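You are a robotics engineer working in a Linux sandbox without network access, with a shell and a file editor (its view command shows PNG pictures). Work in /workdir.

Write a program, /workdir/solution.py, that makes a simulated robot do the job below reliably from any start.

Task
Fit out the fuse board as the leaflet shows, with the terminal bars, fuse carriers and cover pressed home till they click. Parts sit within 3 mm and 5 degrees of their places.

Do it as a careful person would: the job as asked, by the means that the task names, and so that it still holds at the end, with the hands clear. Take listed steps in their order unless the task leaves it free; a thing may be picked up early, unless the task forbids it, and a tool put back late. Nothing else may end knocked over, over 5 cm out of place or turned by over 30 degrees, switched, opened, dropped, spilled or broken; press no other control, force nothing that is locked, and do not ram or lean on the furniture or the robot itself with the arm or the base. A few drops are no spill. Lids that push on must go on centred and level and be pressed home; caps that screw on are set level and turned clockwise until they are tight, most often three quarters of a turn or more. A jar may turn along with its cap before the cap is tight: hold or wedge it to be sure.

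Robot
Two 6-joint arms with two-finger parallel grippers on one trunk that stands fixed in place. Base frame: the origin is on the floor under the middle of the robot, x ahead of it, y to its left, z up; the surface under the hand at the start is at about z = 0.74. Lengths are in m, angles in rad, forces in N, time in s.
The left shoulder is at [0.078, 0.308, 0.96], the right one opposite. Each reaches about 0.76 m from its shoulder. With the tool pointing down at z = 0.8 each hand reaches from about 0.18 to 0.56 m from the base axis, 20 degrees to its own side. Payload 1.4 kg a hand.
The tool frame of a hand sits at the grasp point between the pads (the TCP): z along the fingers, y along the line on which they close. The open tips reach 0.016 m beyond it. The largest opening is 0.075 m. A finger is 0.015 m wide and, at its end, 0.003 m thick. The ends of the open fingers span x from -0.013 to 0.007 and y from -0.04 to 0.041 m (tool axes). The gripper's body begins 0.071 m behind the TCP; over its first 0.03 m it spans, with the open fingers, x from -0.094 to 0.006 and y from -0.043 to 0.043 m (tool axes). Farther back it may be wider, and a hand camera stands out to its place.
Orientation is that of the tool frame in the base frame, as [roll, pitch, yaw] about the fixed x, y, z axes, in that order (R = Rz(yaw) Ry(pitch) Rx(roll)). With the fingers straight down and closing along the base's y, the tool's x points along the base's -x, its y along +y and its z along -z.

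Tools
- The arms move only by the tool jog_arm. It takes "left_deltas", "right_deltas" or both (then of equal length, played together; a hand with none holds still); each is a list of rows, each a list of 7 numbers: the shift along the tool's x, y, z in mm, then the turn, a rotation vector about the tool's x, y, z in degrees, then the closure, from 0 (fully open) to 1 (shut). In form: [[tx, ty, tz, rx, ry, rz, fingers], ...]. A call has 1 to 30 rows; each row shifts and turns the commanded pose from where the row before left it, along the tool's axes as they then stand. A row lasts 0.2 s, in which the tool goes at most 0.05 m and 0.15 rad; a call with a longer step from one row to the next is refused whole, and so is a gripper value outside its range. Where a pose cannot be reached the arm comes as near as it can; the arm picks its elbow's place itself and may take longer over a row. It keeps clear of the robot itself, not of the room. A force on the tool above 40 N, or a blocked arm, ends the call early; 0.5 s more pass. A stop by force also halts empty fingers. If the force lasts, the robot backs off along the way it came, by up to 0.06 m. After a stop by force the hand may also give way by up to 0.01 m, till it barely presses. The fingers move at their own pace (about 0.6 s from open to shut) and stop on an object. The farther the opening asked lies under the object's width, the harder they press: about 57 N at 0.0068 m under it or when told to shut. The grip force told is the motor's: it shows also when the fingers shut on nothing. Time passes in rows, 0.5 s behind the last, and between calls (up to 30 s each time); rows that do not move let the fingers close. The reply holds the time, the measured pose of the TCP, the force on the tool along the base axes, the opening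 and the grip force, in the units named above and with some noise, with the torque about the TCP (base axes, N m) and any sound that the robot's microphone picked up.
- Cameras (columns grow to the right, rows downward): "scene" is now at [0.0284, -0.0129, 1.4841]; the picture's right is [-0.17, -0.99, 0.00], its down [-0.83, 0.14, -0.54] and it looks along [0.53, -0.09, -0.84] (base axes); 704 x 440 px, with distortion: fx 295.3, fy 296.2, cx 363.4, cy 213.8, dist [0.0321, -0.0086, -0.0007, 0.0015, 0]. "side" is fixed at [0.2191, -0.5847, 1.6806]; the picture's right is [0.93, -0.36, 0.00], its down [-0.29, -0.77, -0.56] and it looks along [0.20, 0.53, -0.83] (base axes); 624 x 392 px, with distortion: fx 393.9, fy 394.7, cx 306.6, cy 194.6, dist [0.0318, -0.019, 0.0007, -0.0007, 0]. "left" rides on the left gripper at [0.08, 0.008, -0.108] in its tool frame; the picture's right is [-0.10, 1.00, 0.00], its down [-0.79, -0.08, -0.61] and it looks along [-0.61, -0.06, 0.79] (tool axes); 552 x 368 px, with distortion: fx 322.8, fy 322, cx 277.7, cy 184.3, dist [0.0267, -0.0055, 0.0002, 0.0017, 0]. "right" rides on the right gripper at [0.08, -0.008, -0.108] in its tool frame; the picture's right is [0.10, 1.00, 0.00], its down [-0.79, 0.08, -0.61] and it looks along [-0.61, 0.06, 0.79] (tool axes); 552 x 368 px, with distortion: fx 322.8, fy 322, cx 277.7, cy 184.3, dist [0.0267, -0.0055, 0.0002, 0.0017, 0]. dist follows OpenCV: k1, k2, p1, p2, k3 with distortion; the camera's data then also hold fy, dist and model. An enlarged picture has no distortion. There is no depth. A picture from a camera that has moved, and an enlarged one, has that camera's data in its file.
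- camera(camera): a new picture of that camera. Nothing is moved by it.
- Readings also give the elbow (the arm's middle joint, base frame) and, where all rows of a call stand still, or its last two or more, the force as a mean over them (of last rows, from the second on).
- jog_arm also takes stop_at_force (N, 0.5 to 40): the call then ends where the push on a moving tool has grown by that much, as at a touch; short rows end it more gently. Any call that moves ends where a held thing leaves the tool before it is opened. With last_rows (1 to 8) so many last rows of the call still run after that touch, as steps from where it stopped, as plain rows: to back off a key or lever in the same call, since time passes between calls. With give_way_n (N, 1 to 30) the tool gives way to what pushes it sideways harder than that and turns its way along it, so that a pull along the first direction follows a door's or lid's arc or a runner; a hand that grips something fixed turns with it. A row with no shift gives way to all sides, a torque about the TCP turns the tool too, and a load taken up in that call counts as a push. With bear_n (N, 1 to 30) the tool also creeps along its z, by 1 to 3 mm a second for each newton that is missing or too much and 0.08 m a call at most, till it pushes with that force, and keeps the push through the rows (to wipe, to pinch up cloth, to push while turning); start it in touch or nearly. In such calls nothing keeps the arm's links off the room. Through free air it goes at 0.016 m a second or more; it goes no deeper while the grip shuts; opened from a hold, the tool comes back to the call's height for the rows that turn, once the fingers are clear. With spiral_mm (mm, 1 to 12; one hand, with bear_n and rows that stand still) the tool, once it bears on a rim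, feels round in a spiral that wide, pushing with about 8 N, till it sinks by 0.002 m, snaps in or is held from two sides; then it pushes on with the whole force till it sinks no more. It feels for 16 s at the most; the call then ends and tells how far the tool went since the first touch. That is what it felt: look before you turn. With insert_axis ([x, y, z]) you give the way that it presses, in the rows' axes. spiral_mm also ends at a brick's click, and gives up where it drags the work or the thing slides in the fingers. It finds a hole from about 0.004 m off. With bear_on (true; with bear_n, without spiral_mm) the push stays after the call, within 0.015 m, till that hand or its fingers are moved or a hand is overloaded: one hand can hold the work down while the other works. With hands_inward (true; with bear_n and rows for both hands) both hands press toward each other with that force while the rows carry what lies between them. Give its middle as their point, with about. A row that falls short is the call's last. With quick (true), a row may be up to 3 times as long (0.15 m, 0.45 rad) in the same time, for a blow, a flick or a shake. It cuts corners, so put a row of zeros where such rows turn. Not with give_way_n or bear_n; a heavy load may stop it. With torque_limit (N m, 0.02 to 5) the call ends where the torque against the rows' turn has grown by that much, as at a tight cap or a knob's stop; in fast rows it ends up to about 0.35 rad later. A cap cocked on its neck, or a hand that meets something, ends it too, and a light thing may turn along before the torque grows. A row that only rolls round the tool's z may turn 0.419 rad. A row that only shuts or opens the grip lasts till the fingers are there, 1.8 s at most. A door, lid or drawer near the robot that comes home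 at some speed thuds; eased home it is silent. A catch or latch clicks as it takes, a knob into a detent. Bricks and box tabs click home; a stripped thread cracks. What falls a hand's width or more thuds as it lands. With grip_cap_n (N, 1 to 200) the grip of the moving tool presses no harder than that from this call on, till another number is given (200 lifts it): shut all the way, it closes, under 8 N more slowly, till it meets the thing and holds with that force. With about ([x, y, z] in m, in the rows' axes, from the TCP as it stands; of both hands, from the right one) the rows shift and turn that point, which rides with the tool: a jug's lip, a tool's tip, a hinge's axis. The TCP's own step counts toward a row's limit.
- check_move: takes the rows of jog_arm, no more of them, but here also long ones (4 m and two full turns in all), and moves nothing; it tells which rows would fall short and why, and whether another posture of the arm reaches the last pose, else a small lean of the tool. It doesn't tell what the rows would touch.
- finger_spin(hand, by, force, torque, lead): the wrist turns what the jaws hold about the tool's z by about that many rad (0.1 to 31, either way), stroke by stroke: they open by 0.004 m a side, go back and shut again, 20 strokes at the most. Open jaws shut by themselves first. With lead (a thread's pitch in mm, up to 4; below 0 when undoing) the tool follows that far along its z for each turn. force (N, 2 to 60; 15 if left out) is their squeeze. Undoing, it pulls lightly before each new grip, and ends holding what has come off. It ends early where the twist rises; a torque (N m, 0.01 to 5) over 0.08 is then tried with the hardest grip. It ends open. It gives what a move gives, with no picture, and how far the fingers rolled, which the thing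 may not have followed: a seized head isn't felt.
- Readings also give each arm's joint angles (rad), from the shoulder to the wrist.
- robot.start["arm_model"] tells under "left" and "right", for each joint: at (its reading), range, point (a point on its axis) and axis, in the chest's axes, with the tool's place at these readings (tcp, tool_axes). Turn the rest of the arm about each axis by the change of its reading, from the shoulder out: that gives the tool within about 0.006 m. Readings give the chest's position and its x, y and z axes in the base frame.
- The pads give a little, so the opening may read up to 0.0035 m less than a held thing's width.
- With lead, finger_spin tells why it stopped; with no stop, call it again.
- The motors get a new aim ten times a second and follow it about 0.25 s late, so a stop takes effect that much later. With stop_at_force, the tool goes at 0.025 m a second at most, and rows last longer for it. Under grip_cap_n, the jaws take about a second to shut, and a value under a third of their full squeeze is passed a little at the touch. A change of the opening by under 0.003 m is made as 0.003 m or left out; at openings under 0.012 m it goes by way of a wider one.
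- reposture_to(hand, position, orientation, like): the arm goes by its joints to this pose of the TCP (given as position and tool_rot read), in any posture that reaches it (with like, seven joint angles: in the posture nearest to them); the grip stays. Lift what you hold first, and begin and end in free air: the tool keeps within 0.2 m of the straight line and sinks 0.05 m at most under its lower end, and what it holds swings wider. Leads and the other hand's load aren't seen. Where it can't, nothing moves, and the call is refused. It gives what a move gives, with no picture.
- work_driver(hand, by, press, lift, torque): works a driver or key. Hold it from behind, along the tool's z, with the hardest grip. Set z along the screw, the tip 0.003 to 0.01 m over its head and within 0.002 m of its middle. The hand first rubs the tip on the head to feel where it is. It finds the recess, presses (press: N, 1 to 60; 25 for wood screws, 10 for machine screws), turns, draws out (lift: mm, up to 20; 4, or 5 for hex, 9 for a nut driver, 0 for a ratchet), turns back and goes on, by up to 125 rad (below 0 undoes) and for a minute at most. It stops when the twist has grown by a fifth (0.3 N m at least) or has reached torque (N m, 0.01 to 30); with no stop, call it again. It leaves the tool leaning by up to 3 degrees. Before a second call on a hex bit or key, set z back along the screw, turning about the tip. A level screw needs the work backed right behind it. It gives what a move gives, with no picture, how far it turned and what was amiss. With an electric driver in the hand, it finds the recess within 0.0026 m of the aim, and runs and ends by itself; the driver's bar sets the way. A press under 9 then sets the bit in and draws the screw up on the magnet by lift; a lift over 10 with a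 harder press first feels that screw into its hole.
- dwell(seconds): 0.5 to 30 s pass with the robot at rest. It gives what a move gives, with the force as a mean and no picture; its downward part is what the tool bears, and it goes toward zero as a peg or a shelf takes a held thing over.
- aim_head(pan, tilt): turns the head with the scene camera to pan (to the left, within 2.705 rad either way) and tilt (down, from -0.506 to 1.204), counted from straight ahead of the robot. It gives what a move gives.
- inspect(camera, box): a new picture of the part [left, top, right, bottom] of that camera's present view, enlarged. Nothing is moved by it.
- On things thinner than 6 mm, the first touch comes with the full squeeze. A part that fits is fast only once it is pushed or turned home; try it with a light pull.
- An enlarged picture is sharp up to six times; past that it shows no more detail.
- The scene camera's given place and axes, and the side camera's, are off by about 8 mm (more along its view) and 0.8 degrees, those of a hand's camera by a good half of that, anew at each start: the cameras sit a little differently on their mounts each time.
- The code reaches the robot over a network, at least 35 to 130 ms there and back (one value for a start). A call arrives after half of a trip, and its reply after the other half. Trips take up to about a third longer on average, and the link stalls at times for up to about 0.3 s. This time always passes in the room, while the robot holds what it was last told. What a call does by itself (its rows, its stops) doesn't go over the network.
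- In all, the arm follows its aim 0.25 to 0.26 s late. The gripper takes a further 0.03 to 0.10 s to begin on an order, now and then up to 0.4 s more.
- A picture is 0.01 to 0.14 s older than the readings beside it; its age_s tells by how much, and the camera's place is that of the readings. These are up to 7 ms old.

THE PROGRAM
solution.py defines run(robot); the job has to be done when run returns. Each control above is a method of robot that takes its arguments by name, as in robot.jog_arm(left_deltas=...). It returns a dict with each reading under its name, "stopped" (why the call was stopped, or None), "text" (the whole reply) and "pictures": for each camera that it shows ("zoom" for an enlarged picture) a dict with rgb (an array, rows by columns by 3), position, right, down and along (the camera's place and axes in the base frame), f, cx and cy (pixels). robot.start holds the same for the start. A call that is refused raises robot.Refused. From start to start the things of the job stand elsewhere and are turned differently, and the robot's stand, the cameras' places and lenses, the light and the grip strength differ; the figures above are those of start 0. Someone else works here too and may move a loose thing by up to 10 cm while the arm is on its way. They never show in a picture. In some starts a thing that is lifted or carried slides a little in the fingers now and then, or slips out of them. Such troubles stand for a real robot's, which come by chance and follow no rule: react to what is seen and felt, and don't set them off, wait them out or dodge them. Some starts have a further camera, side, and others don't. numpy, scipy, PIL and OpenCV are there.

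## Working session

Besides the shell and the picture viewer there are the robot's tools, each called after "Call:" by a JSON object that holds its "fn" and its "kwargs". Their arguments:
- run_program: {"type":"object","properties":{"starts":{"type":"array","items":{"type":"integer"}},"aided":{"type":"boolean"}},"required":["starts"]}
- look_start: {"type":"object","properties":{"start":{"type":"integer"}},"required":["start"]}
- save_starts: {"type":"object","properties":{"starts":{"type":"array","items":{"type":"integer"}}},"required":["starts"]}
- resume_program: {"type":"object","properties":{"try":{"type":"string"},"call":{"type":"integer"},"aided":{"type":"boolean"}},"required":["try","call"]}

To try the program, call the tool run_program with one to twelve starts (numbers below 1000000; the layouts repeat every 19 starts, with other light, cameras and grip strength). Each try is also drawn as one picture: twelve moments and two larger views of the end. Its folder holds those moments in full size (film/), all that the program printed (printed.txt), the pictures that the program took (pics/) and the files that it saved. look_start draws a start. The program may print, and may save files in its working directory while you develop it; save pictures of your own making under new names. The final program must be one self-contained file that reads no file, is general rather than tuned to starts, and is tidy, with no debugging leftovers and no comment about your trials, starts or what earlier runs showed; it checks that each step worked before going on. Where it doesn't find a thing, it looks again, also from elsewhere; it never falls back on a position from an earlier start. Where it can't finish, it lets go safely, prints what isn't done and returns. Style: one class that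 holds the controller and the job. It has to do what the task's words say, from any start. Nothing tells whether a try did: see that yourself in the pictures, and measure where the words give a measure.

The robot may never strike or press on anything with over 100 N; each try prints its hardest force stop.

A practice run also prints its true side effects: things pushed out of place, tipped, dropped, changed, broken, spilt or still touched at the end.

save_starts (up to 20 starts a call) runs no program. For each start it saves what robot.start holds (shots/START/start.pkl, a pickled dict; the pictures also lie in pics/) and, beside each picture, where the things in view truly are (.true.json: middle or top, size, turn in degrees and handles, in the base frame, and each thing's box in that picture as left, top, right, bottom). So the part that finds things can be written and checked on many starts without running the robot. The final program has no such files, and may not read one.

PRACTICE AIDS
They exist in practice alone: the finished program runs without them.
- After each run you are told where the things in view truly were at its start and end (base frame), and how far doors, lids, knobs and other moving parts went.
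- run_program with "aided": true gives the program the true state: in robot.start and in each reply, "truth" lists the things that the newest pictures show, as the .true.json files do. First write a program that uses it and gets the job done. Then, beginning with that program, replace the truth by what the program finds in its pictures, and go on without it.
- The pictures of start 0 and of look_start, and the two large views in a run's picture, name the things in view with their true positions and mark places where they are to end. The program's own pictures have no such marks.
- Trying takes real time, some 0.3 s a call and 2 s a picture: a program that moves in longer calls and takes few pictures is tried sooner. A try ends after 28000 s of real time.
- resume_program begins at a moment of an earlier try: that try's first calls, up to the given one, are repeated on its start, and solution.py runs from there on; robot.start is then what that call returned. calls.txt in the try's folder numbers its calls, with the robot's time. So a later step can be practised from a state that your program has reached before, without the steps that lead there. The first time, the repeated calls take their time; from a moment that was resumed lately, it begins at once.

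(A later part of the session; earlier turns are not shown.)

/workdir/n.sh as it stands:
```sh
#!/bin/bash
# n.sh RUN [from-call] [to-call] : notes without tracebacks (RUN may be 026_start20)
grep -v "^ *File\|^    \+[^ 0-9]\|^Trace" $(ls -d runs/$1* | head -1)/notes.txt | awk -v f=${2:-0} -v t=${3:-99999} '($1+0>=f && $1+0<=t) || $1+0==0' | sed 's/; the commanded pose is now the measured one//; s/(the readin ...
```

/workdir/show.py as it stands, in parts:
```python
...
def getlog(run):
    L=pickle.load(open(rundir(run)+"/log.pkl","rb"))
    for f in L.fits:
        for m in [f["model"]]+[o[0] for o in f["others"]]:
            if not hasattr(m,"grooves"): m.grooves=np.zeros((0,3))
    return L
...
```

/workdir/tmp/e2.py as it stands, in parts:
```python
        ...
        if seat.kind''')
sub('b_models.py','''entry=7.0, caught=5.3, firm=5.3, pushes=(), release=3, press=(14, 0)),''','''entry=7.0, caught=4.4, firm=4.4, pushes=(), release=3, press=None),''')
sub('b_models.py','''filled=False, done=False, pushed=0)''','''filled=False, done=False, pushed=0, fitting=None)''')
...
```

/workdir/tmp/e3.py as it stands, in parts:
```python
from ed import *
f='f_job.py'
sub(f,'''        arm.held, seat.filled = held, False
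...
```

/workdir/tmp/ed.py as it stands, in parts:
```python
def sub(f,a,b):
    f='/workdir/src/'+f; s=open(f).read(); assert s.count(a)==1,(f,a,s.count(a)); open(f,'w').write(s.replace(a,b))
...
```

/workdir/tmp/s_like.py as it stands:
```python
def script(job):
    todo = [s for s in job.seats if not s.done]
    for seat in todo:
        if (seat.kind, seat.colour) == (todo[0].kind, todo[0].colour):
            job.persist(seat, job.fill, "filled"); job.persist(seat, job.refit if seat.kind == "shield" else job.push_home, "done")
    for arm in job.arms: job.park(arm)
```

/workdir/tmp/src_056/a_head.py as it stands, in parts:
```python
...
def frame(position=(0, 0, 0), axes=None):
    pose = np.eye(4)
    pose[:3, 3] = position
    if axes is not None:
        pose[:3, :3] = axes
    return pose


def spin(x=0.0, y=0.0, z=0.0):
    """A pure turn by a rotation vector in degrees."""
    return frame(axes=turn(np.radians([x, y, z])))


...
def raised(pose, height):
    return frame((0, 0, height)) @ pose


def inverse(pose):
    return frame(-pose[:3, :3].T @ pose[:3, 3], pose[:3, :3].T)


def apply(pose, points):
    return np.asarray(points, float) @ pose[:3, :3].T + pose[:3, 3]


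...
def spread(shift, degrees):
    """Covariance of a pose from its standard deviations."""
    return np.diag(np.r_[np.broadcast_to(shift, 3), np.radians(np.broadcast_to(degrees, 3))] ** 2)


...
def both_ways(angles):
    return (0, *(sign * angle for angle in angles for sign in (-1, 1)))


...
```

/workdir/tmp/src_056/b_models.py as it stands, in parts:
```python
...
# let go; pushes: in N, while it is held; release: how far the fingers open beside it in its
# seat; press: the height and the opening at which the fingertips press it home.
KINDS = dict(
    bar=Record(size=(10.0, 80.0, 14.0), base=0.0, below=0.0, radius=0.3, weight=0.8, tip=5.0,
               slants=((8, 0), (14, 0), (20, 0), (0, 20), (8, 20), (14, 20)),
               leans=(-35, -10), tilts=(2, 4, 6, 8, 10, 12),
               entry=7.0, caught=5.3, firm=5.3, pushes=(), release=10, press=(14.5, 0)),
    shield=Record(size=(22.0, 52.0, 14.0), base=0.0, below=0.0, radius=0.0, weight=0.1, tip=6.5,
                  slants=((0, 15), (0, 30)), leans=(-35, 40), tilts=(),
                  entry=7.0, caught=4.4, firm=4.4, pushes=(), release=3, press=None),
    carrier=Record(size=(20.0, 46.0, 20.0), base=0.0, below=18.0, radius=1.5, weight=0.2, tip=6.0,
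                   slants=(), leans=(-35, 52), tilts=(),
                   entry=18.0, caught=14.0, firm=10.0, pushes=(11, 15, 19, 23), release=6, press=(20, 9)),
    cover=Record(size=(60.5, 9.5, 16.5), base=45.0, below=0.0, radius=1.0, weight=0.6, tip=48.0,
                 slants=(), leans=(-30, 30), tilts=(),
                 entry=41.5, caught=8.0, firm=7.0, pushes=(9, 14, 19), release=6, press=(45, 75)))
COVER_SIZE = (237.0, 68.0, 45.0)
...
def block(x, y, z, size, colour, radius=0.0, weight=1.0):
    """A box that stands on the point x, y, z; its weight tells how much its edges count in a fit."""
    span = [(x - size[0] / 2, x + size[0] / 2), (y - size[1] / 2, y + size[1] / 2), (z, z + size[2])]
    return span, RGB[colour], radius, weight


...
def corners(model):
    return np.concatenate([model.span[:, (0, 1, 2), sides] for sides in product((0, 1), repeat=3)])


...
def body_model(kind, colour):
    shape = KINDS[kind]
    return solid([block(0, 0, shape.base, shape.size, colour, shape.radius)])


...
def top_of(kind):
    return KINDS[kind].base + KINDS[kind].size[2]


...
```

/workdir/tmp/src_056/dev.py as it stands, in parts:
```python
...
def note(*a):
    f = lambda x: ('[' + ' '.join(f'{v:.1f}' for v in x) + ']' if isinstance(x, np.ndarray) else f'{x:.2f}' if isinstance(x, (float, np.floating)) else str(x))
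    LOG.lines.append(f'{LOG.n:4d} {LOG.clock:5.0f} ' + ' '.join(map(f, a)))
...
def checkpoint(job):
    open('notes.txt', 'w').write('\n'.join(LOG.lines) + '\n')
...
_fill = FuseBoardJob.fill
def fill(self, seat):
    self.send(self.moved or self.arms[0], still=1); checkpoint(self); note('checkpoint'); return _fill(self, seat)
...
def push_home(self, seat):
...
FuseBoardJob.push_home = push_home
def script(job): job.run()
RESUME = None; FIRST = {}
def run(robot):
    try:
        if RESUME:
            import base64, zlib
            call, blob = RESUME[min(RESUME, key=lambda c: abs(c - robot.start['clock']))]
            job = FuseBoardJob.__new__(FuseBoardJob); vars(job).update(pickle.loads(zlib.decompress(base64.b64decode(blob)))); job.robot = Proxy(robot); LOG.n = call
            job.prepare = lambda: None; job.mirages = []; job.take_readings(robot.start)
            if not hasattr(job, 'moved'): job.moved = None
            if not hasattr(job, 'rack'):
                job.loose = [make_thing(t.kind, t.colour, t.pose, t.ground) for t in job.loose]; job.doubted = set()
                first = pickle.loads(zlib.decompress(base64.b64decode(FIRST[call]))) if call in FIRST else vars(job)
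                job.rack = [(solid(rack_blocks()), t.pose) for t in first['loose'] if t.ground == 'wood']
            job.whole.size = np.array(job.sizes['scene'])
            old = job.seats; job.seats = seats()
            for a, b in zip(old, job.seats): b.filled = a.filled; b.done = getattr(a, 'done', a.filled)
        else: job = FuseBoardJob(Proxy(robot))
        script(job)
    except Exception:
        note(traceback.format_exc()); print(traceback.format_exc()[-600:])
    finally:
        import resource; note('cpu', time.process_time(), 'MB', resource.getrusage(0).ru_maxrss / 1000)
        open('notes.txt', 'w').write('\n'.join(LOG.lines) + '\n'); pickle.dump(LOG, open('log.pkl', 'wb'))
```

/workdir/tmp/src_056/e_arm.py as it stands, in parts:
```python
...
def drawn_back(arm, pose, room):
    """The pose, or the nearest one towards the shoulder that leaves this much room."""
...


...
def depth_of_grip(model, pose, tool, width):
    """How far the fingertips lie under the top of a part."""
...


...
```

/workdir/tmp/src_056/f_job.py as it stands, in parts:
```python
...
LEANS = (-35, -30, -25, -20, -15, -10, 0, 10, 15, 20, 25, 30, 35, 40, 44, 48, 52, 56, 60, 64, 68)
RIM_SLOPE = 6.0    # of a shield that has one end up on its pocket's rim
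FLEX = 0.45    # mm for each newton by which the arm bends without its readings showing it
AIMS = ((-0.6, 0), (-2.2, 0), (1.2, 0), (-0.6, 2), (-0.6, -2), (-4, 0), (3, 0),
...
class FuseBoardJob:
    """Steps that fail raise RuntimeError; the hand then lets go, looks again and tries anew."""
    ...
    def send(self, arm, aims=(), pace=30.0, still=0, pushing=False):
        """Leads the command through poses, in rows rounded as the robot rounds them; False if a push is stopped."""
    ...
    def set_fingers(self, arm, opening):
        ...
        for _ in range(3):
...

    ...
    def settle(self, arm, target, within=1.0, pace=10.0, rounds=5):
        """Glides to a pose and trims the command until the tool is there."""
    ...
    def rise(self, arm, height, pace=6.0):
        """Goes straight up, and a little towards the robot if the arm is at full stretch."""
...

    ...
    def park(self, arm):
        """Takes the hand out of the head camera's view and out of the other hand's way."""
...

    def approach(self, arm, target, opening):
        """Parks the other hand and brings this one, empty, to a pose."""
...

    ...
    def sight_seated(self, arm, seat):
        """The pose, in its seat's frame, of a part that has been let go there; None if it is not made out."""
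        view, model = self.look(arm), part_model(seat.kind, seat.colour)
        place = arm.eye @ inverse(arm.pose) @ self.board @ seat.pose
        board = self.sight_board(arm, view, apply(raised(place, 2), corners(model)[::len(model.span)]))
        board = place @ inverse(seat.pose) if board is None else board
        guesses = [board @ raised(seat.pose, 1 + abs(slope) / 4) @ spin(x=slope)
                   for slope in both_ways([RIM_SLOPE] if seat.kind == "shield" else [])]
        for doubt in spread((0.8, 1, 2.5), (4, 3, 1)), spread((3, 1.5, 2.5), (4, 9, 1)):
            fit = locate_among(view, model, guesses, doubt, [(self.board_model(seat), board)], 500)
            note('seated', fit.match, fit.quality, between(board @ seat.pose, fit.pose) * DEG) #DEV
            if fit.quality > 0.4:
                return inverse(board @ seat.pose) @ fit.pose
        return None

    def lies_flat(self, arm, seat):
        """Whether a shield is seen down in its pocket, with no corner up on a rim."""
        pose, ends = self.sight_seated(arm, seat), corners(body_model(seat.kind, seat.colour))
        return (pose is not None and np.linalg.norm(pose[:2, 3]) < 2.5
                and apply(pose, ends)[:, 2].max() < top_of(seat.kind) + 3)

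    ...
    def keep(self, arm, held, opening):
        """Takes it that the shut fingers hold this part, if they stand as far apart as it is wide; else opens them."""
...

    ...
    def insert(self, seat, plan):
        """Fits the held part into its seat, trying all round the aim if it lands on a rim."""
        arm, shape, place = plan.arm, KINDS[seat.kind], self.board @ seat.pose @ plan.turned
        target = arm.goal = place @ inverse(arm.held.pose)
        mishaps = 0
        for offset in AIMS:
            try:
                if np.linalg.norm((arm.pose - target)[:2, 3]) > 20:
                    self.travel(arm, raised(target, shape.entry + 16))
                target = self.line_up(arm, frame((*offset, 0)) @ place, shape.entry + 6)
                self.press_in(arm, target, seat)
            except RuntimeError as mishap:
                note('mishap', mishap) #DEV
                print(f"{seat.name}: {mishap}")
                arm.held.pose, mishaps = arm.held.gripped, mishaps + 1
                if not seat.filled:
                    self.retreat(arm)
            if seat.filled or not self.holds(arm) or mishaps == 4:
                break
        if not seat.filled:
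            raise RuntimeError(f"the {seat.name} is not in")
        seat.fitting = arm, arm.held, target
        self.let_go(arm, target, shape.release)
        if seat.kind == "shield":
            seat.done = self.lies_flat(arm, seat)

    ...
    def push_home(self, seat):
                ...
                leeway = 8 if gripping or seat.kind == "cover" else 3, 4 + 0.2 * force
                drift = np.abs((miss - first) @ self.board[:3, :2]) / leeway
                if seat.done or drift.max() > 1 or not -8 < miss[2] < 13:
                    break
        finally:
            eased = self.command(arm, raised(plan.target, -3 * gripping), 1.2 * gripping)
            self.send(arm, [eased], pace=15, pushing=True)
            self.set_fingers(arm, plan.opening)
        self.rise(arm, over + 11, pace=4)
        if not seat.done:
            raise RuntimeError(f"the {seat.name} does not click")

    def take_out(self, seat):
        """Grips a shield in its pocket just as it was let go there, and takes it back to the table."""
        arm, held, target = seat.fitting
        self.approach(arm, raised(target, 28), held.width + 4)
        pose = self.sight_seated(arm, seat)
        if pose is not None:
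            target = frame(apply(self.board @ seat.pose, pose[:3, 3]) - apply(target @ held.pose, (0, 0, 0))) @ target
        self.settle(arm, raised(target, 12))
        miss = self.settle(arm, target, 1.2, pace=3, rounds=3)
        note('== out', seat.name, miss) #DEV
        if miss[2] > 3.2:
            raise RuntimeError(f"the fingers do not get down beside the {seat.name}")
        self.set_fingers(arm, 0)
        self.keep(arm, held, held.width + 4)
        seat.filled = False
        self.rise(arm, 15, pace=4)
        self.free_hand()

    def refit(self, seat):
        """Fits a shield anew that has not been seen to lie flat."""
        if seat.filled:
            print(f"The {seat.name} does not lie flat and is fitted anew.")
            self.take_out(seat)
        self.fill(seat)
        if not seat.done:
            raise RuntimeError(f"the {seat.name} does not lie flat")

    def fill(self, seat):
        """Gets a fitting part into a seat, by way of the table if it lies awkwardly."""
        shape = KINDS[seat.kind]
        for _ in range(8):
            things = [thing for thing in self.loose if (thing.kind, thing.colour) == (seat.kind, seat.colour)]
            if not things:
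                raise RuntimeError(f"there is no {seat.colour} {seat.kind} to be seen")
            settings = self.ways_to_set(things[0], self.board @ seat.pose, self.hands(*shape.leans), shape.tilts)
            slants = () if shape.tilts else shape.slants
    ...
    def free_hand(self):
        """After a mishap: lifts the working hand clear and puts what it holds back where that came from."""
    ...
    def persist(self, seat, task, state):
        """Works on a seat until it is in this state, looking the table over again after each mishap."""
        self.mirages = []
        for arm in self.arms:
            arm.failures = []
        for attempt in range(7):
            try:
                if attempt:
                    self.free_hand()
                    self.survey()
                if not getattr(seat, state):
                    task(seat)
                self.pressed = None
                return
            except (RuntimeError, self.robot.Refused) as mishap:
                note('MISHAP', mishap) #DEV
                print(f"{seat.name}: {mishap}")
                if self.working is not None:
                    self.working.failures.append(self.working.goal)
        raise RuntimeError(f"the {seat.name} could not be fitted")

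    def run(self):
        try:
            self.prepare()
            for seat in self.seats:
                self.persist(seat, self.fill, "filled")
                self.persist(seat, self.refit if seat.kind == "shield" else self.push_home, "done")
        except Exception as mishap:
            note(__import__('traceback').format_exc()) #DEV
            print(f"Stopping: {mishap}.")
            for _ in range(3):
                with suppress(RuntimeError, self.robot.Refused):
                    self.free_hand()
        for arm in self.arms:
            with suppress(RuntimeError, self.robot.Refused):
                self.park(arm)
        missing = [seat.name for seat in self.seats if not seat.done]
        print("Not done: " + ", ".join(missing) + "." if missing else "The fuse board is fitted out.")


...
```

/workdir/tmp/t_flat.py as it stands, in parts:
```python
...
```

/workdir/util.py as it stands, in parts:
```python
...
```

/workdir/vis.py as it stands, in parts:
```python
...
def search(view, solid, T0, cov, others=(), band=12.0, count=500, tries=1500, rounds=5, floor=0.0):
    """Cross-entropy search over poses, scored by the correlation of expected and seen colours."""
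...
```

View /workdir/tmp/a.png

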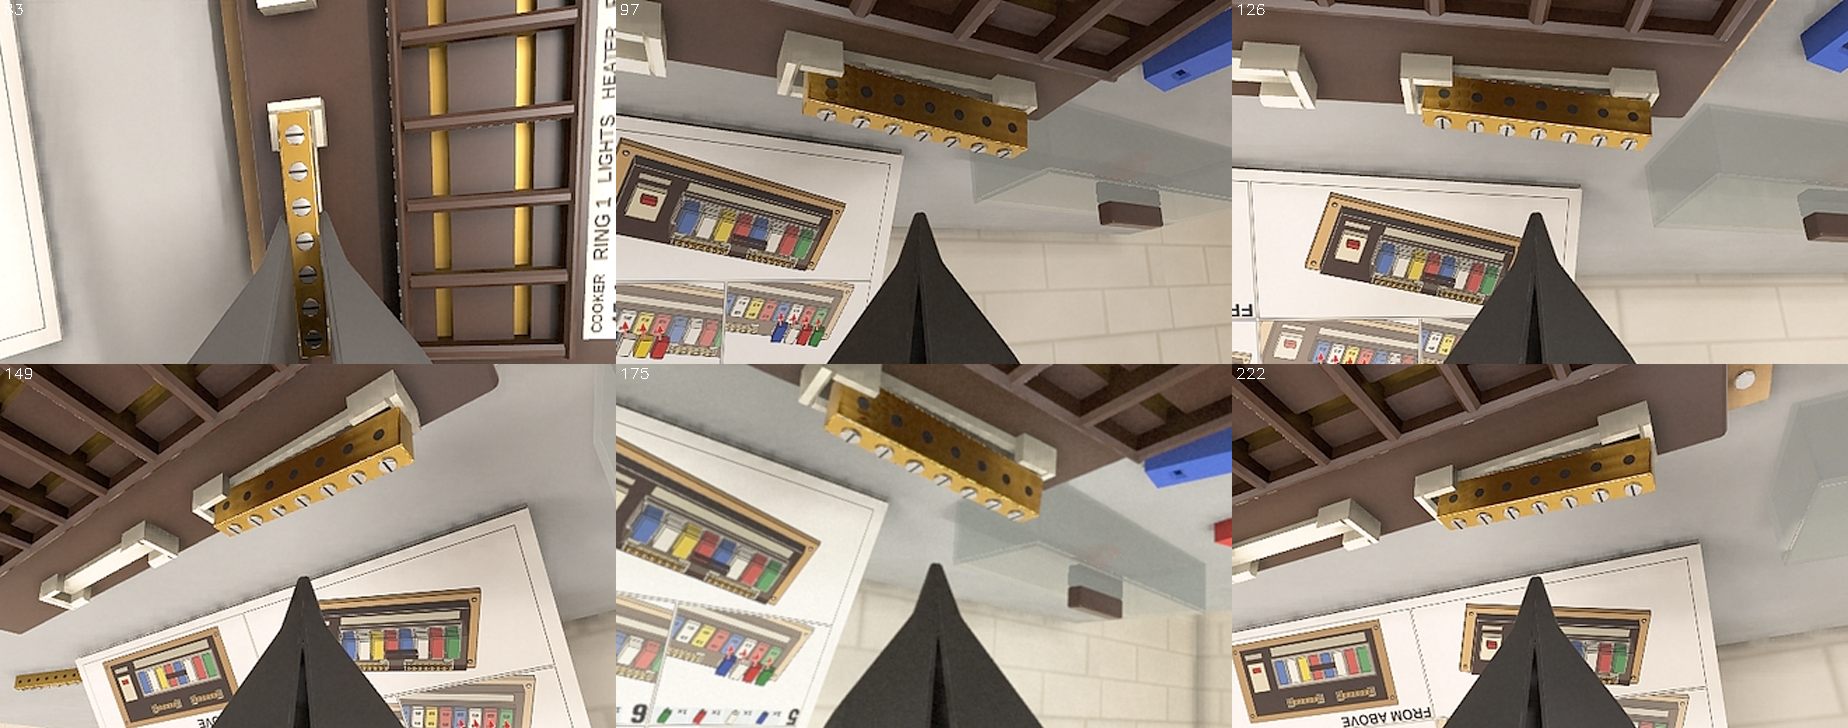

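```bash
cd /workdir; export OMP_NUM_THREADS=1 OPENBLAS_NUM_THREADS=1; cat > tmp/push_stat.py <<'E'
import glob,re,collections
import numpy as np
np.set_printoptions(precision=1,suppress=True,linewidth=150)
C=collections.Counter(); H=collections.defaultdict(list)
for r in sorted(glob.glob('runs/0[4-5][0-9]_*')):
    if int(r[5:8])<44 or int(r[5:8]) in (54,55): continue
    try: L=open(r+'/notes.txt').read().split('\n')
    except: continue
    n=collections.Counter(); cur=None; push=False; last={}; down={}
    for l in L:
        m=re.search(r'== (push )?(terminal bar \d|\w+ carrier of way \d|cover) ',l)
        if m:
            cur=m[2]; push=bool(m[1]); n[cur]+=push
        elif ' == ' in l: cur=None
        if cur and ' bear ' in l and not push:
            v=re.findall(r'\[([^\]]*)\]',l); last[cur]=float(v[2].split()[2])
        if cur and push and ' bear 4 ' in l and cur not in down:
            v=re.findall(r'\[([^\]]*)\]',l); down[cur]=float(v[2].split()[2])
    for k,c in n.items():
        kind='bar' if 'bar' in k else 'carrier' if 'carrier' in k else 'cover'
        C[kind,c]+=1
        if c and k in down and k in last: H[kind].append((last[k],down[k]))
        if c>1: print(r,k,c,last.get(k),down.get(k))
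print(sorted(C.items()))
for k,v in H.items(): print(k,len(v)); print(np.percentile(v,[0,5,50,95,99,100],axis=0).T)
E
python3 tmp/push_stat.py
python3 tmp/t_flat.py 057_start162 057_start165 055_start138 2>&1 | cut -c1-80 | head -70
```

```text
runs/044_start99 red carrier of way 2 4 4.2 6.1
runs/048_start113 cover 2 4.4 3.0
runs/051_start123 cover 2 6.0 2.6
runs/053_start138 blue carrier of way 8 7 6.6 2.1
runs/053_start141 white carrier of way 3 2 4.9 3.8
runs/057_start161 terminal bar 1 7 3.6 5.1
[(('bar', 1), 111), (('bar', 7), 1), (('carrier', 0), 336), (('carrier', 1), 94), (('carrier', 2), 1), (('carrier', 4), 1), (('carrier', 7), 1), (('cover', 0), 46), (('cover', 1), 4), (('cover', 2), 2)]
bar 112
[[0.3 1.4 2.7 4.9 5.1 5.2]
 [1.  1.3 3.  3.9 4.3 5.1]]
carrier 97
[[-1.3  1.5  3.7  6.6  7.1  7.4]
 [-3.2 -0.1  2.5  4.7  5.   6.1]]
cover 6
[[4.4 4.6 5.8 6.7 6.9 6.9]
 [2.6 2.7 3.5 3.8 3.8 3.8]]
057_start162 203 ODD
     0 1.83 0.96 [ 0.05  0.08 -0.41  0.05  0.32 -0.1 ]
     -6 1.73 0.86 [ 0.06  0.16  1.65 -7.98  0.39  0.03]
     6 1.86 0.98 [ 0.02 -0.64 -0.34  3.33  0.33  0.13]
057_start162 203 ODD
     0 1.73 0.86 [ 0.06  0.25  0.17 -1.98  0.38  0.05]
     -6 1.69 0.84 [ 0.01 -0.22  0.66 -2.46  0.6   0.08]
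     6 1.83 0.96 [ 0.05  0.29 -1.8   6.02  0.32 -0.09]
057_start162 203 ODD
     0 1.86 0.98 [ 0.02 -0.93 -1.76 -2.67  0.34  0.11]
     -6 1.83 0.96 [ 0.03 -0.38 -1.68 -6.04  0.34 -0.11]
     6 1.63 0.75 [-0.25  0.37  0.15  2.32  0.62  0.7 ]
057_start162 226 ODD
     0 1.68 0.77 [ 0.28  0.49  0.13 -2.11  0.67  0.29]
     -6 1.73 0.8 [ 0.26  0.17  1.44 -5.54  0.93  0.33]
     6 1.91 1.0 [ 0.28  0.63 -2.14  6.13  0.51  0.09]
057_start162 226 ODD
     0 1.89 0.98 [ 0.27 -0.88 -2.2  -2.08  0.49  0.33]
     -6 1.91 1.0 [ 0.27 -0.15 -2.06 -5.94  0.53  0.04]
     6 1.73 0.83 [-0.03  0.35 -0.25  2.64  0.78  0.95]
057_start162 249 ODD
     0 1.79 0.88 [ 0.41  0.24  0.3  -1.2   0.47  0.17]
     -6 1.75 0.82 [ 0.32  0.02  1.69 -5.12  1.    0.28]
     6 1.93 1.0 [ 0.45  0.28 -1.65  6.14  0.21  0.04]
057_start162 249 ODD
     0 1.92 1.0 [ 0.46 -0.13 -1.81 -5.76  0.19  0.01]
     -6 1.77 0.86 [  0.4    0.06   0.32 -13.14   0.51   0.14]
     6 1.76 0.83 [-0.14 -0.07  0.63  3.31  1.62  0.94]
057_start162 272 ODD
     0 1.57 0.66 [ 0.37  0.51  0.98 -2.96  0.84  0.24]
     -6 1.72 0.81 [ 0.32  0.21  1.66 -4.47  1.15  0.26]
     6 1.9 1.0 [ 0.38  0.91 -1.96  6.12  0.55  0.05]
057_start162 272 ODD
     0 1.86 0.96 [ 0.4  -0.47 -2.14 -3.33  0.46  0.14]
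     -6 1.9 1.0 [ 0.36  0.14 -1.95 -5.94  0.58 -0.  ]
     6 1.57 0.67 [0.17 0.24 0.1  4.52 1.29 0.26]
057_start162 296 ODD
     0 1.61 0.72 [ 0.24  0.41  1.32 -3.98  0.69  0.18]
     -6 1.63 0.72 [ 0.2   0.22  1.41 -4.06  0.75  0.25]
     6 1.79 0.89 [ 0.24  0.56 -2.03  6.1   0.21  0.05]
057_start162 296 ODD
     0 1.7 0.8 [ 0.14  0.49 -1.55 -4.31  0.34  0.26]
     -6 1.79 0.89 [ 0.23 -0.2  -1.98 -5.95  0.23  0.04]
     6 1.57 0.67 [0.25 0.34 1.87 8.27 0.2  0.1 ]
057_start162 319 ODD
     0 1.73 0.85 [-0.04 -0.05  1.47 -4.94  1.32 -0.06]
     -6 1.71 0.84 [-0.07 -0.27  1.59 -5.1   1.44 -0.03]
     6 1.89 1.0 [ 0.05  0.03 -2.07  5.13  0.19 -0.3 ]
057_start162 319 ODD
     0 1.88 0.98 [ 0.02 -0.11 -1.75 -5.8   0.21 -0.22]
     -6 1.74 0.85 [  0.     0.05   0.35 -14.23   0.81  -0.19]
     6 1.56 0.67 [-0.08  0.08  0.78  6.57  0.84 -0.35]
057_start162 342 ODD
     0 1.68 0.78 [-0.17  0.25  1.86 -3.25  0.67 -0.42]
     -6 1.67 0.8 [-0.25  0.14  1.94 -3.4   1.01 -0.36]
     6 1.87 1.0 [-0.14  0.62 -1.58  6.11 -0.08 -0.63]
057_start162 342 ODD
     0 1.89 1.0 [-0.12  0.2  -1.73 -5.84 -0.19 -0.62]
     -6 1.87 1.0 [-0.15 -0.06 -1.56 -5.92 -0.12 -0.61]
     6 1.55 0.68 [-0.08 -0.03  0.51  6.23 -0.38 -0.51]
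057_start162 367 ODD
     0 1.64 0.81 [-0.02  0.38 -0.66  0.14  0.05 -0.28]
     -6 1.49 0.64 [-0.19  0.25  2.46 -7.64  1.19 -0.03]
     6 1.65 0.84 [-0.23  0.54  0.7   5.63  0.79 -0.08]
057_start162 367 ODD
     0 1.49 0.64 [-0.19  0.26  0.98 -1.63  1.19  0.03]
     -6 1.56 0.73 [-0.18 -0.38 -0.51 -6.58  0.89  0.05]
     6 1.72 0.9 [-0.35  1.01 -0.34  9.49  0.39  0.35]
057_start162 367 ODD
     0 1.65 0.84 [-0.23  0.35 -0.85 -0.37  0.79 -0.12]
```

```bash
cd /workdir; python3 show.py 055 218,220,308,372,374 5 130,0,430,220 1.2 nofit; cp tmp/a.png tmp/b.png; python3 show.py 057_start165 369,371,387,428 5 130,0,430,220 1.2 nofit;  python3 -c "
import cv2,numpy as np
a,b=cv2.imread('tmp/b.png'),cv2.imread('tmp/a.png'); w=max(a.shape[1],b.shape[1])
p=lambda i: np.pad(i,((0,0),(0,w-i.shape[1]),(0,0)))
cv2.imwrite('tmp/a.png',np.vstack([p(a),p(b)]))"
```

```text
(no output)
```

View /workdir/tmp/a.png

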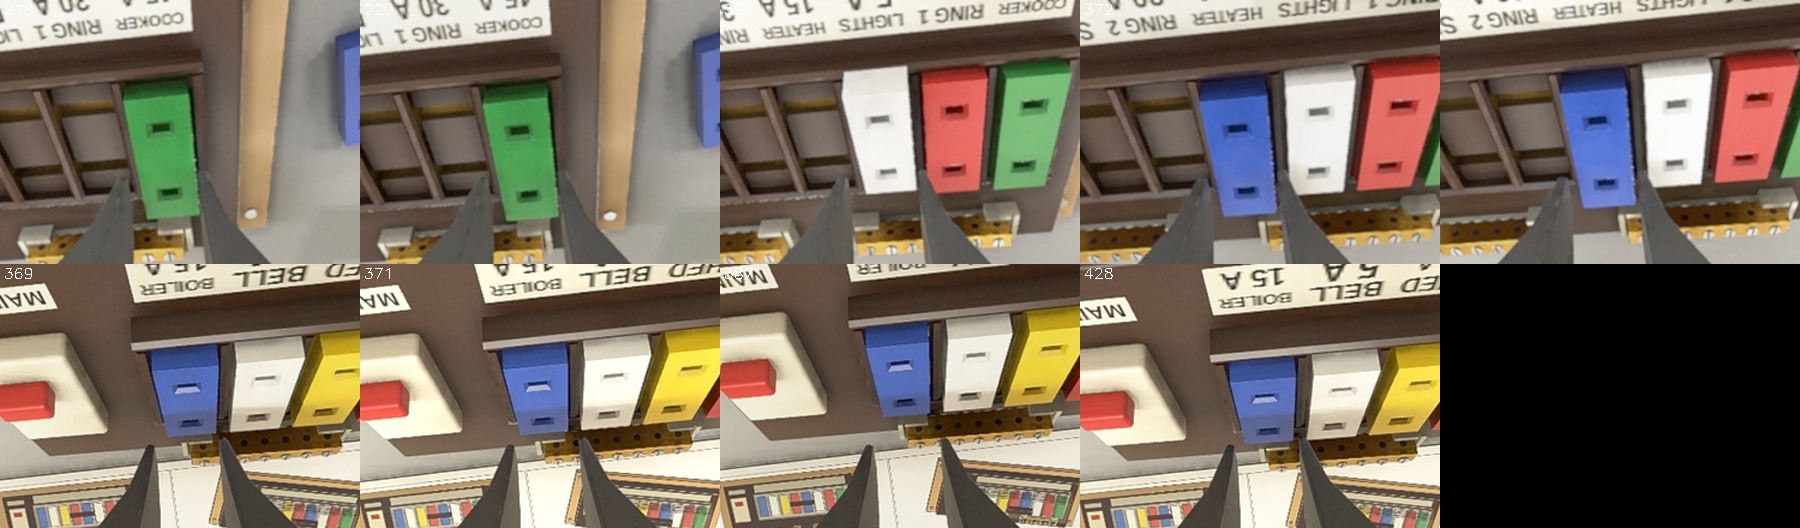

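```bash
cd /workdir; export OMP_NUM_THREADS=1 OPENBLAS_NUM_THREADS=1; cat > tmp/t_flat2.py <<'E'
import sys,glob,collections
sys.path.insert(0,'/workdir')
from show import *
np.set_printoptions(precision=2,suppress=True,linewidth=170)
D=spread((0.8, 1, 2.5), (4, 3, 1)); ends=corners(body_model('shield','red')); n=0; F=[]
for d in sorted(glob.glob('runs/05[4-7]_*')):
    r=d[5:]; L=getlog(r); by=collections.defaultdict(list)
    for f in L.fits:
        if np.allclose(f['cov'],D) and len(f['model'].span)==1: by[f['call']].append(f)
    for c,fs in by.items():
        seat=fs[0]['prior']@frame((0,0,-1)); n+=1
        s=np.array([f['fit'].match+f['fit'].quality for f in fs]); h=np.array([apply(inverse(seat)@f['fit'].pose,ends)[:,2].max()-14 for f in fs])
        F.append((fs[0]['fit'].quality,h[0]))
        if h[s.argmax()]>2.4 or h[0]>1.8: print(r,c,s,h,round(fs[0]['fit'].quality,2))
print(n,np.percentile(F,[0,5,10,50,90,100],axis=0).T)
E
python3 tmp/t_flat2.py
```

```text
054_start138 405 [1.28 1.52 1.25] [2.16 6.13 2.73] 0.49
054_start138 412 [1.06 1.02 1.07] [2.71 7.53 5.02] 0.22
054_start138 424 [1.04 1.13 0.93] [-0.49  5.95  3.8 ] 0.18
054_start138 433 [1.09 1.12 0.96] [1.47 4.53 4.02] 0.27
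054_start138 444 [1.25 1.49 0.96] [-0.98  5.36  4.64] 0.38
054_start138 454 [1.01 1.68 0.92] [2.72 5.26 4.57] 0.13
054_start138 464 [1.68 1.83 1.31] [2.07 4.25 7.93] 0.77
054_start138 475 [1.54 1.77 1.39] [1.96 5.09 6.01] 0.65
054_start138 487 [1.85 1.91 1.42] [ 4.77  4.93 -1.35] 0.97
054_start138 494 [1.86 1.86 1.3 ] [5.07 5.14 1.29] 0.93
054_start138 506 [1.79 1.8  1.58] [4.96 4.87 7.67] 0.87
055_start138 218 [1.55 1.56 1.51] [2.51 3.16 5.49] 0.72
055_start138 220 [1.49 1.54 1.52] [2.84 3.27 4.76] 0.7
055_start138 308 [1.67 1.93 1.52] [2.29 4.25 5.15] 0.78
055_start138 310 [1.85 1.92 1.56] [1.28 4.36 2.98] 0.97
055_start138 372 [1.48 1.59 1.55] [3.3  7.24 5.88] 0.56
055_start138 374 [1.49 1.59 1.47] [3.15 7.45 5.9 ] 0.58
055_start138 443 [0.81 0.86 0.74] [1.23 5.8  5.25] 0.14
057_start159 384 [1.68 1.33 1.7 ] [-0.38  5.63  2.44] 0.85
057_start162 367 [1.64 1.49 1.65] [-0.59  6.01  3.33] 0.81
057_start165 369 [1.64 1.49 1.66] [-0.48  4.44  4.05] 0.83
057_start165 371 [1.7  1.59 1.71] [-0.45  5.8   4.33] 0.86
057_start165 428 [1.67 1.4  1.6 ] [2.49 5.66 3.29] 0.88
214 [[ 0.13  0.68  0.82  0.98  1.    1.  ]
 [-0.98 -0.75 -0.67 -0.34  1.14  5.07]]
```

```bash
cd /workdir/tmp; cat > e4.py <<'E'
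from ed import *
f='f_job.py'
sub(f,'''RIM_SLOPE = 6.0    # of a shield that has one end up on its pocket's rim
''','''ON_RIM = frame((0, 0, 1.5)) @ spin(x=-6)    # a shield that has its near end up on the pocket's rim
''')
sub(f,'''        guesses = [board @ raised(seat.pose, 1 + abs(slope) / 4) @ spin(x=slope)
                   for slope in both_ways([RIM_SLOPE] if seat.kind == "shield" else [])]
''','''        guesses = [board @ raised(seat.pose, 1) @ lie for lie in [np.eye(4)] + [ON_RIM] * (seat.kind == "shield")]
''')
sub(f,'''< top_of(seat.kind) + 3)''','''< top_of(seat.kind) + 2.8)''')
sub(f,'''seat.fitting = arm, arm.held, target''','''seat.fitting = arm, arm.held, place''')
sub(f,'''        self.rise(arm, over + 11, pace=4)
        if not seat.done:
            raise RuntimeError(f"the {seat.name} does not click")
''','''        self.rise(arm, over + 11, pace=4)
''')
block(f,'''    def take_out(self, seat):''','''    def fill(self, seat):''','''    def take_out(self, seat):
        """Grips a part in its seat as it was held before, and takes it back to where it came from."""
        (arm, held, place), shape = seat.fitting, KINDS[seat.kind]
        held.pose, opening = held.gripped, held.width + shape.release + 1
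        target = place @ inverse(held.pose)
        over = depth_of_grip(held.model, place, target, held.width) + 5
        self.approach(arm, drawn_back(arm, raised(target, over + 14), 9), opening)
        pose = self.sight_seated(arm, seat)
        if pose is not None:
            target = frame(apply(self.board @ seat.pose, pose[:3, 3]) - place[:3, 3]) @ target
        self.settle(arm, raised(target, over))
        miss = self.settle(arm, target, 1.2, pace=3, rounds=3)
        note('== out', seat.name, miss) #DEV
        if miss[2] > 3:
            raise RuntimeError(f"the fingers do not get down beside the {seat.name}")
        self.set_fingers(arm, 0)
        self.keep(arm, held, opening)
        seat.filled, seat.pushed = False, 0
        self.rise(arm, shape.entry + 8, pace=4)
        self.free_hand()

    def finish(self, seat):
        """Gets a part home that has been let go in its seat; one that will not go is taken out and fitted anew."""
        shape = KINDS[seat.kind]
        if seat.filled and seat.pushed >= shape.patience:
            print(f"{seat.name}: taking it out to fit it anew")
            self.take_out(seat)
        if not seat.filled:
            self.fill(seat)
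        if shape.press and not seat.done:
            self.push_home(seat)
        if not seat.done:
            raise RuntimeError(f"the {seat.name} is not home")

''')
sub(f,'''self.refit if seat.kind == "shield" else self.push_home, "done")''','''self.finish, "done")''')
sub(f,'for attempt in range(7):','for attempt in range(9):')
g='b_models.py'
sub(g,'''# seat; press: the height and the opening at which the fingertips press it home.''','''# seat; press: the height and the opening at which the fingertips press it home; patience: how
# often they do so before it is taken out again.''')
sub(g,'''press=(14.5, 0)),''','''press=(14.5, 0), patience=2),''')
sub(g,'''press=None),''','''press=None, patience=0),''')
sub(g,'''release=6, press=(20, 9)),''','''release=6, press=(20, 9),
                   patience=np.inf),''')
sub(g,'''press=(45, 75)))''','''press=(45, 75), patience=3))''')
block('dev.py','_push = ','def script(job)','''_finish = FuseBoardJob.finish
def finish(self, seat):
    self.send(self.moved or self.arms[0], still=1); checkpoint(self); note('checkpoint'); return _finish(self, seat)
FuseBoardJob.finish = finish
''')
sub('dev.py','''b.done = getattr(a, 'done', a.filled)''','''b.done = getattr(a, 'done', a.filled); b.fitting = getattr(a, 'fitting', None); b.pushed = a.pushed''')
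E
python3 e4.py; cd ..; sed -i 's/job.refit if seat.kind == "shield" else job.push_home/job.finish/' tmp/s_like.py; sed -i 's/job.refit/job.finish/' tmp/s_rim.py
cat > tmp/s_old.py <<'E'

def script(job):
    todo = [s for s in job.seats if not s.done]
    arm, held, target = todo[0].fitting
    todo[0].fitting = arm, held, target @ held.pose
    for seat in todo:
        if (seat.kind, seat.colour) == (todo[0].kind, todo[0].colour):
            job.persist(seat, job.fill, "filled"); job.persist(seat, job.finish, "done")
    for arm in job.arms: job.park(arm)
E
python3 resume.py 057_start161 93 tmp/s_old.py; grep -n "def depth_of_grip" -A8 src/*.py
```

```text
/workdir/runs/057_start161 93
src/e_arm.py:134:def depth_of_grip(model, pose, tool, width):
src/e_arm.py-135-    """How far the fingertips lie under the top of a part."""
src/e_arm.py-136-    return apply(pose, corners(model))[:, 2].max() - apply(tool, fingertips(width))[:, 2].min()
src/e_arm.py-137-
src/e_arm.py-138-
src/e_arm.py-139-def grasp(kind, lean, flip=0.0, roll=0.0, skew=0.0):
src/e_arm.py-140-    """The tool's pose in a part's frame. With roll or skew the closing fingers have to turn the part."""
src/e_arm.py-141-    shape = KINDS[kind]
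src/e_arm.py-142-    pose = spin(z=flip + skew) @ spin(y=roll) @ pointing((0, 0, 0), 90, lean)
```

Call:
{"fn": "resume_program", "kwargs": {"try": "057_start161", "call": 93}}

```text
start 161: the program ran to its end; ended at 636 s after 189 calls; force stops 0; side effects: none; picture: runs/058_start161/film.png
truly, at the start (base frame, m): green fuse shield middle [0.437, 0.285, 0.747], turned -84.0 degrees; red fuse shield middle [0.592, 0.341, 0.747], turned -78.0 degrees; white fuse shield middle [0.405, 0.413, 0.747], turned -85.0 degrees; blue fuse shield middle [0.407, 0.146, 0.747], turned -99.0 degrees; red fuse shield middle [0.469, 0.234, 0.747], turned -77.0 degrees; yellow fuse shield middle [0.463, 0.34, 0.747], turned -76.0 degrees; white fuse shield middle [0.519, 0.441, 0.747], turned -78.0 degrees; blue fuse shield middle [0.573, 0.229, 0.747], turned -104.0 degrees; green fuse carrier middle [0.398, -0.415, 0.767], turned -103.0 degrees; red fuse carrier middle [0.433, -0.263, 0.767], turned -103.0 degrees; white fuse carrier middle [0.499, -0.332, 0.767], turned -103.0 degrees; blue fuse carrier middle [0.41, -0.365, 0.767], turned -103.0 degrees; red fuse carrier middle [0.476, -0.433, 0.767], turned -103.0 degrees; yellow fuse carrier middle [0.511, -0.281, 0.767], turned -103.0 degrees; white fuse carrier middle [0.421, -0.314, 0.767], turned -103.0 degrees; blue fuse carrier middle [0.488, -0.382, 0.767], turned -103.0 degrees
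truly, at the end (base frame, m): green fuse shield middle [0.437, 0.285, 0.747], turned -84.0 degrees; red fuse shield middle [0.592, 0.341, 0.747], turned -78.0 degrees; white fuse shield middle [0.405, 0.413, 0.747], turned -85.0 degrees; blue fuse shield middle [0.407, 0.146, 0.747], turned -99.0 degrees; red fuse shield middle [0.469, 0.234, 0.747], turned -77.0 degrees; yellow fuse shield middle [0.463, 0.34, 0.747], turned -76.0 degrees; white fuse shield middle [0.519, 0.441, 0.747], turned -78.0 degrees; blue fuse shield middle [0.573, 0.229, 0.747], turned -104.0 degrees; green fuse carrier middle [0.398, -0.415, 0.767], turned -103.0 degrees; red fuse carrier middle [0.433, -0.263, 0.767], turned -103.0 degrees; white fuse carrier middle [0.499, -0.332, 0.767], turned -103.0 degrees; blue fuse carrier middle [0.41, -0.365, 0.767], turned -103.0 degrees; red fuse carrier middle [0.476, -0.433, 0.767], turned -103.0 degrees; yellow fuse carrier middle [0.511, -0.281, 0.767], turned -103.0 degrees; white fuse carrier middle [0.421, -0.314, 0.767], turned -103.0 degrees; blue fuse carrier middle [0.488, -0.382, 0.767], turned -103.0 degrees
terminal bar 1: the terminal bar 1 is not home
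terminal bar 1: the terminal bar 1 is not home
terminal bar 1: taking it out to fit it anew
```

```bash
cd /workdir; ./n.sh 058 | grep -v "stock\|  settle\| board \|checkpoint" | sed -n '1,75p' | cut -c1-125 | awk '/== out/{p=1} p'
```

```text
 156   357 == out terminal bar 1 [0.6 0.3 -0.2]
 167   386 bear 2 [0.0 0.0] [-2.6 3.6 2.3] [0.3 -0.6 7.7] [-0.3 0.7 -0.0] None
 168   386 eased [0.6 -0.8 7.1]
 172   393 == terminal bar 1 left -25 0 0 24.00 65.47 tilt 6.00
 174   394 loose 0.66 0.88 [-0.0 -0.3 1.0 0.1 -0.0 -1.1]
 176   398 loose 0.61 0.74 [-0.1 0.4 -0.2 -0.0 -0.0 0.2]
 179   405 gripped [0.1 -1.0 0.3] 9.50
 186   425 held 0.76 0.81 [0.4 -0.3 0.5 -0.5 0.2 0.3]
 186   425 held 0.77 0.84 [0.3 -0.6 1.2 -2.3 0.3 0.4]
 188   429 held 0.75 0.82 [0.4 -0.5 0.6 -0.2 0.3 0.1]
 188   429 held 0.82 0.90 [0.3 -1.0 2.2 -3.2 0.3 -0.2]
 188   429 off [-0.4 -0.2 14.2]
 190   436 bear 4 [0.0 0.0] [3.2 -0.8 1.8] [1.4 0.1 0.2] [0.2 -0.2 -0.1] False
 191   437 eased [1.2 0.4 0.4]
 193   440 == push terminal bar 1 left False 0 [0.0 -30.0 0.0] 17.73
 196   448 seated 0.66 0.93 [-0.9 0.1 2.2 -0.0 -1.4 -0.0]
 200   457 down [0.5 0.8 1.5]
 201   459 bear 4 [0.0 0.0] [-2.4 1.7 4.0] [0.1 0.3 2.3] [0.1 -0.2 -0.1] False
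 202   461 TEXT heard: snap
 202   461 bear 10 [0.0 0.0] [-1.7 1.2 9.8] [-0.6 0.6 2.5] [-0.2 0.2 0.1] True
 208   469 == drag [724.1 -329.1] right [-68.7 30.0 0.0]
 215   490 loose 0.78 0.95 [3.3 6.8 -2.1 -0.1 -0.7 0.3]
 217   493 loose 0.74 0.59 [-0.5 0.8 -0.1 -0.0 -0.1 0.0]
 218   497 hooked [1.2 0.0 2.6]
 219   501 dragged [-66.4 26.0 0.3] [8.8 -0.7 -2.5]
 223   506 loose 0.77 0.96 [-3.0 4.1 -0.7 -0.1 -0.5 -0.6]
 223   506 == move [651.0 -309.8 740.0] [0.0 0.0 1.0] right (0, 14, 0) 24.00 79.50 to [405.0 -120.0 740.0] [0.0 0.0 1.0] [0.2
 226   513 loose 0.78 0.96 [-1.1 0.3 -1.0 -0.1 -0.2 -0.2]
 228   516 loose 0.75 0.93 [0.6 -0.8 -0.7 -0.1 -0.2 0.1]
 230   522 gripped [0.8 0.1 1.4] 9.20
 238   546 bear 2 [0.0 0.0] [0.3 -0.1 1.9] [1.3 -0.3 2.7] [0.0 0.1 0.1] None
 239   547 eased [1.4 -0.1 2.3]
 241   550 == terminal bar 2 right -25 0 0 24.00 41.98 tilt -8.00
 244   553 loose 0.65 1.00 [-1.7 0.2 1.1 0.1 0.1 0.7]
 246   557 loose 0.55 0.97 [0.5 -0.3 0.2 0.1 0.0 -0.2]
 248   562 gripped [0.1 -0.6 0.2] 9.20
 255   581 held 0.75 0.62 [-0.1 -0.4 0.1 0.2 -0.0 0.1]
 255   581 held 0.81 0.65 [-0.1 -0.3 0.2 0.6 -0.1 0.1]
 258   586 held 0.79 0.87 [-0.1 -0.3 -0.0 0.6 -0.1 0.3]
 258   586 held 0.75 0.93 [0.1 8.1 0.0 -8.2 0.1 0.4]
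 258   586 off [-0.0 0.1 12.2]
 260   593 bear 4 [0.0 0.0] [-2.0 -1.2 4.0] [0.1 -0.0 4.9] [0.0 0.4 0.1] False
 261   594 eased [0.6 0.4 5.4]
 266   602 == push terminal bar 2 right False 0 [5.2 -39.8 14.4] 17.07
 270   610 seated 0.64 0.85 [-0.7 -0.2 2.7 0.0 -2.4 0.0]
 272   615 down [0.6 0.7 2.6]
 273   617 bear 4 [0.0 0.0] [2.6 2.0 4.6] [0.1 0.9 3.2] [-0.1 -0.1 0.1] False
```

```bash
cd /workdir; ./n.sh 057_start158 | awk '/== green shield/{exit} {print}' | grep "== \|MISH\|mishap\|gripped\|fallen" | cut -c1-165; ./n.sh 057_start155 | grep -B1 "== cover\|== yellow shield" | cut -c1-80
cat > tmp/s_out.py <<'E'

def script(job):
    global AIMS
    aims = AIMS
    todo = [s for s in job.seats if not s.done]
    for seat, offset in zip([s for s in todo if s.kind == todo[0].kind], [(3.5, 0), (-3.5, 0), (3.5, 0)]):
        shape = KINDS[seat.kind]; old = dict(vars(shape))
        if seat.kind == "shield": AIMS, shape.caught, shape.firm = [offset], 14, 14
        else: shape.pushes = ()
        note('#### offset', offset)
        job.persist(seat, job.fill, "filled")
        AIMS = aims; vars(shape).update(old)
        if seat.kind == "cover": seat.pushed = 3
        job.persist(seat, job.finish, "done")
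    for arm in job.arms: job.park(arm)
E
```

```text
  43    89 == move [714.9 -372.6 740.0] [0.0 0.0 1.0] right (48, 8, 20) 30.00 122.86 to [360.0 -60.0 740.0] [0.0 0.0 1.0] [0.6 -0.4 -0.7] [0.5 0.5 -0.7]
  51   114 gripped [0.2 -0.5 2.6] 8.90
  55   120 MISHAP the right arm was stopped: stopped in row 2 (right hand): the held thing left the tool
  62   130   fallen 1.01 True [710.1 -368.0 745.0] [-1.0 0.0 0.0] -161.25
  63   152 == move [677.5 -150.2 740.0] [0.0 0.0 1.0] right (48, -14, -20) 30.00 132.90 to [360.0 -60.0 740.0] [0.0 0.0 1.0] [0.3 0.7 -0.6] [0.5 0.5 -0.7]
  72   177 gripped [-0.1 0.2 -0.4] 8.90
  82   197 == terminal bar 1 left -30 0 0 24.00 48.28 tilt 6.00
  95   232 gripped [-0.0 -1.1 1.5] 9.20
 112   273 == push terminal bar 1 left False 0 [-11.8 -43.9 -28.4] 17.83
 125   297 == move [716.7 -365.8 745.0] [-1.0 0.0 0.0] right (48, 14, 20) 34.00 138.60 to [398.0 -120.0 745.0] [-1.0 0.0 0.0] [0.6 -0.5 -0.6] [0.0 0.7 -0.7]
 138   329 gripped [0.1 -0.6 2.3] 0.00
 139   330 MISHAP the fingers missed the brass bar
 147   340   fallen 0.95 True [719.2 -365.3 745.0] [1.0 0.0 0.0] 28.41
 148   362 == move [725.4 -361.9 745.0] [1.0 0.0 0.0] right (48, 14, 20) 34.00 133.73 to [412.0 -120.0 745.0] [1.0 0.0 0.0] [0.7 -0.4 -0.6] [0.0 0.7 -0.7]
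 157   383 gripped [0.6 -1.0 2.3] 0.00
 158   385 MISHAP the fingers missed the brass bar
 166   395   fallen 0.94 True [731.2 -359.4 745.0] [-1.0 0.0 0.0] -143.31
 167   420 == move [736.8 -355.2 745.0] [-1.0 0.0 0.0] right (48, 8, 20) 34.00 162.12 to [398.0 -120.0 745.0] [-1.0 0.0 0.0] [0.7 -0.3 -0.7] [0.0 0.7 -0.7]
 175   440 gripped [1.0 -0.3 1.9] 13.90
 192   473   fallen 0.96 True [404.7 -115.2 745.0] [-1.0 0.0 0.0] -0.80
 192   473 == move [397.7 -115.1 745.0] [-1.0 0.0 0.0] right (2, 0, 120) 28.00 75.25 to [411.1 -123.5 780.0] [0.0 -1.0 0.0] [0.0 0.5 -0.9] [0.4 0.8 -0.5]
 200   516 gripped [-0.5 0.5 -0.2] 14.20
 205   528 MISHAP the right arm was stopped: stopped in row 5 (right hand): the held thing left the tool
 212   537   fallen 0.92 True [410.8 -102.9 745.0] [-1.0 0.0 0.0] -92.47
 213   559 == move [411.1 -95.9 745.0] [-1.0 0.0 0.0] left (2, 180, 225) 28.00 79.73 to [411.1 56.5 780.0] [0.0 -1.0 0.0] [0.7 -0.0 -0.7] [0.4 0.6 -0.7]
 222   584 gripped [0.2 -0.4 1.6] 13.90
 240   619   fallen 0.39 True [404.9 57.7 780.0] [0.0 1.0 0.0] 59.62
 240   619 == move [398.9 61.2 780.0] [0.0 1.0 0.0] left (0, 180, 90) 24.00 50.00 to [405.0 67.0 780.0] [0.0 1.0 0.0] [-0.0 -0.0 -1.0] [-0.0 -0.0 -1.0]
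 248   664 gripped [0.2 0.1 0.0] 9.20
 263   690   fallen 0.58 True [405.5 59.4 780.0] [0.0 -1.0 0.0] -0.75
 263   690 == move [405.4 52.4 780.0] [0.0 -1.0 0.0] left (0, 180, 215) 24.00 21.18 to [360.0 0.0 740.0] [0.0 0.0 1.0] [-0.0 -0.8 -0.6] [-0.3 -0.5 -0.8]
 270   735 gripped [0.2 -0.3 1.5] 9.20
 287   765   fallen 0.77 True [362.4 -2.1 748.0] [0.0 0.0 -1.0] -29.72
 287   765 == move [362.4 -2.1 755.0] [0.0 0.0 -1.0] left (0, 180, 30) 24.00 68.05 to [360.0 7.0 780.0] [0.0 1.0 0.0] [0.2 0.4 -0.9] [-0.0 -0.9 -0.5]
 296   813 gripped [-0.9 0.3 -1.4] 9.20
 313   844   fallen 0.51 True [360.1 1.0 780.0] [0.0 1.0 0.0] 10.19
 313   844 == terminal bar 2 right -30 0 0 24.00 60.19 tilt -8.00
 322   881 gripped [-0.0 -0.4 1.3] 9.20
 347   932 == push terminal bar 2 right False 0 [5.2 -39.8 14.4] 17.04
 301   612 checkpoint
 301   612 == yellow shield of way 6 left 35 0 0 36.00 28.76 tilt 0.00
--
 662  1322 eased [-1.6 -0.7 -1.4]
 664  1326 == cover left 30 0 0 74.50 12.50 tilt 0.00
```

```bash
cd /workdir; ./n.sh 057_start158 313 360 | grep "loose\|held\|seated\|snap\|checkpoint" | cut -c1-90; c=$(./n.sh 057_start158 313 360 | grep "held\|seated" | awk '{print $1}' | uniq | tail -2 | tr '\n' ','); python3 show.py 057_start158 ${c%,} 2 x 1 nofit;  ./n.sh 057_start155 | grep -B4 "== cover" | grep checkpoint
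```

```text
 318   872 loose 0.74 0.92 [0.9 0.1 -0.1 0.0 -0.2 -0.9]
 320   874 loose 0.70 1.00 [0.0 -0.0 -0.0 0.0 -0.3 0.0]
 328   894 held 0.71 0.85 [0.1 -0.3 -1.3 0.0 0.0 0.3]
 328   894 held 0.78 0.85 [-0.0 -0.7 -2.4 -1.4 -0.0 0.4]
 332   901 held 0.65 0.78 [0.1 -0.6 -0.5 -0.5 0.1 0.3]
 332   901 held 0.69 0.76 [0.1 -1.2 -1.7 -3.2 0.0 0.5]
 336   911 held 0.70 0.78 [0.0 -0.2 -1.6 0.2 0.0 0.3]
 336   911 held 0.70 0.81 [-0.0 -0.4 -2.3 -0.2 -0.0 0.3]
 340   918 held 0.74 0.78 [0.0 -0.0 -2.3 1.0 0.0 -0.1]
 340   918 held 0.72 0.80 [-0.0 0.1 -2.5 1.9 -0.0 0.0]
 347   932 checkpoint
 351   939 seated 0.62 0.76 [-1.0 -0.1 2.5 0.0 -2.9 0.2]
 356   950 TEXT heard: snap
```

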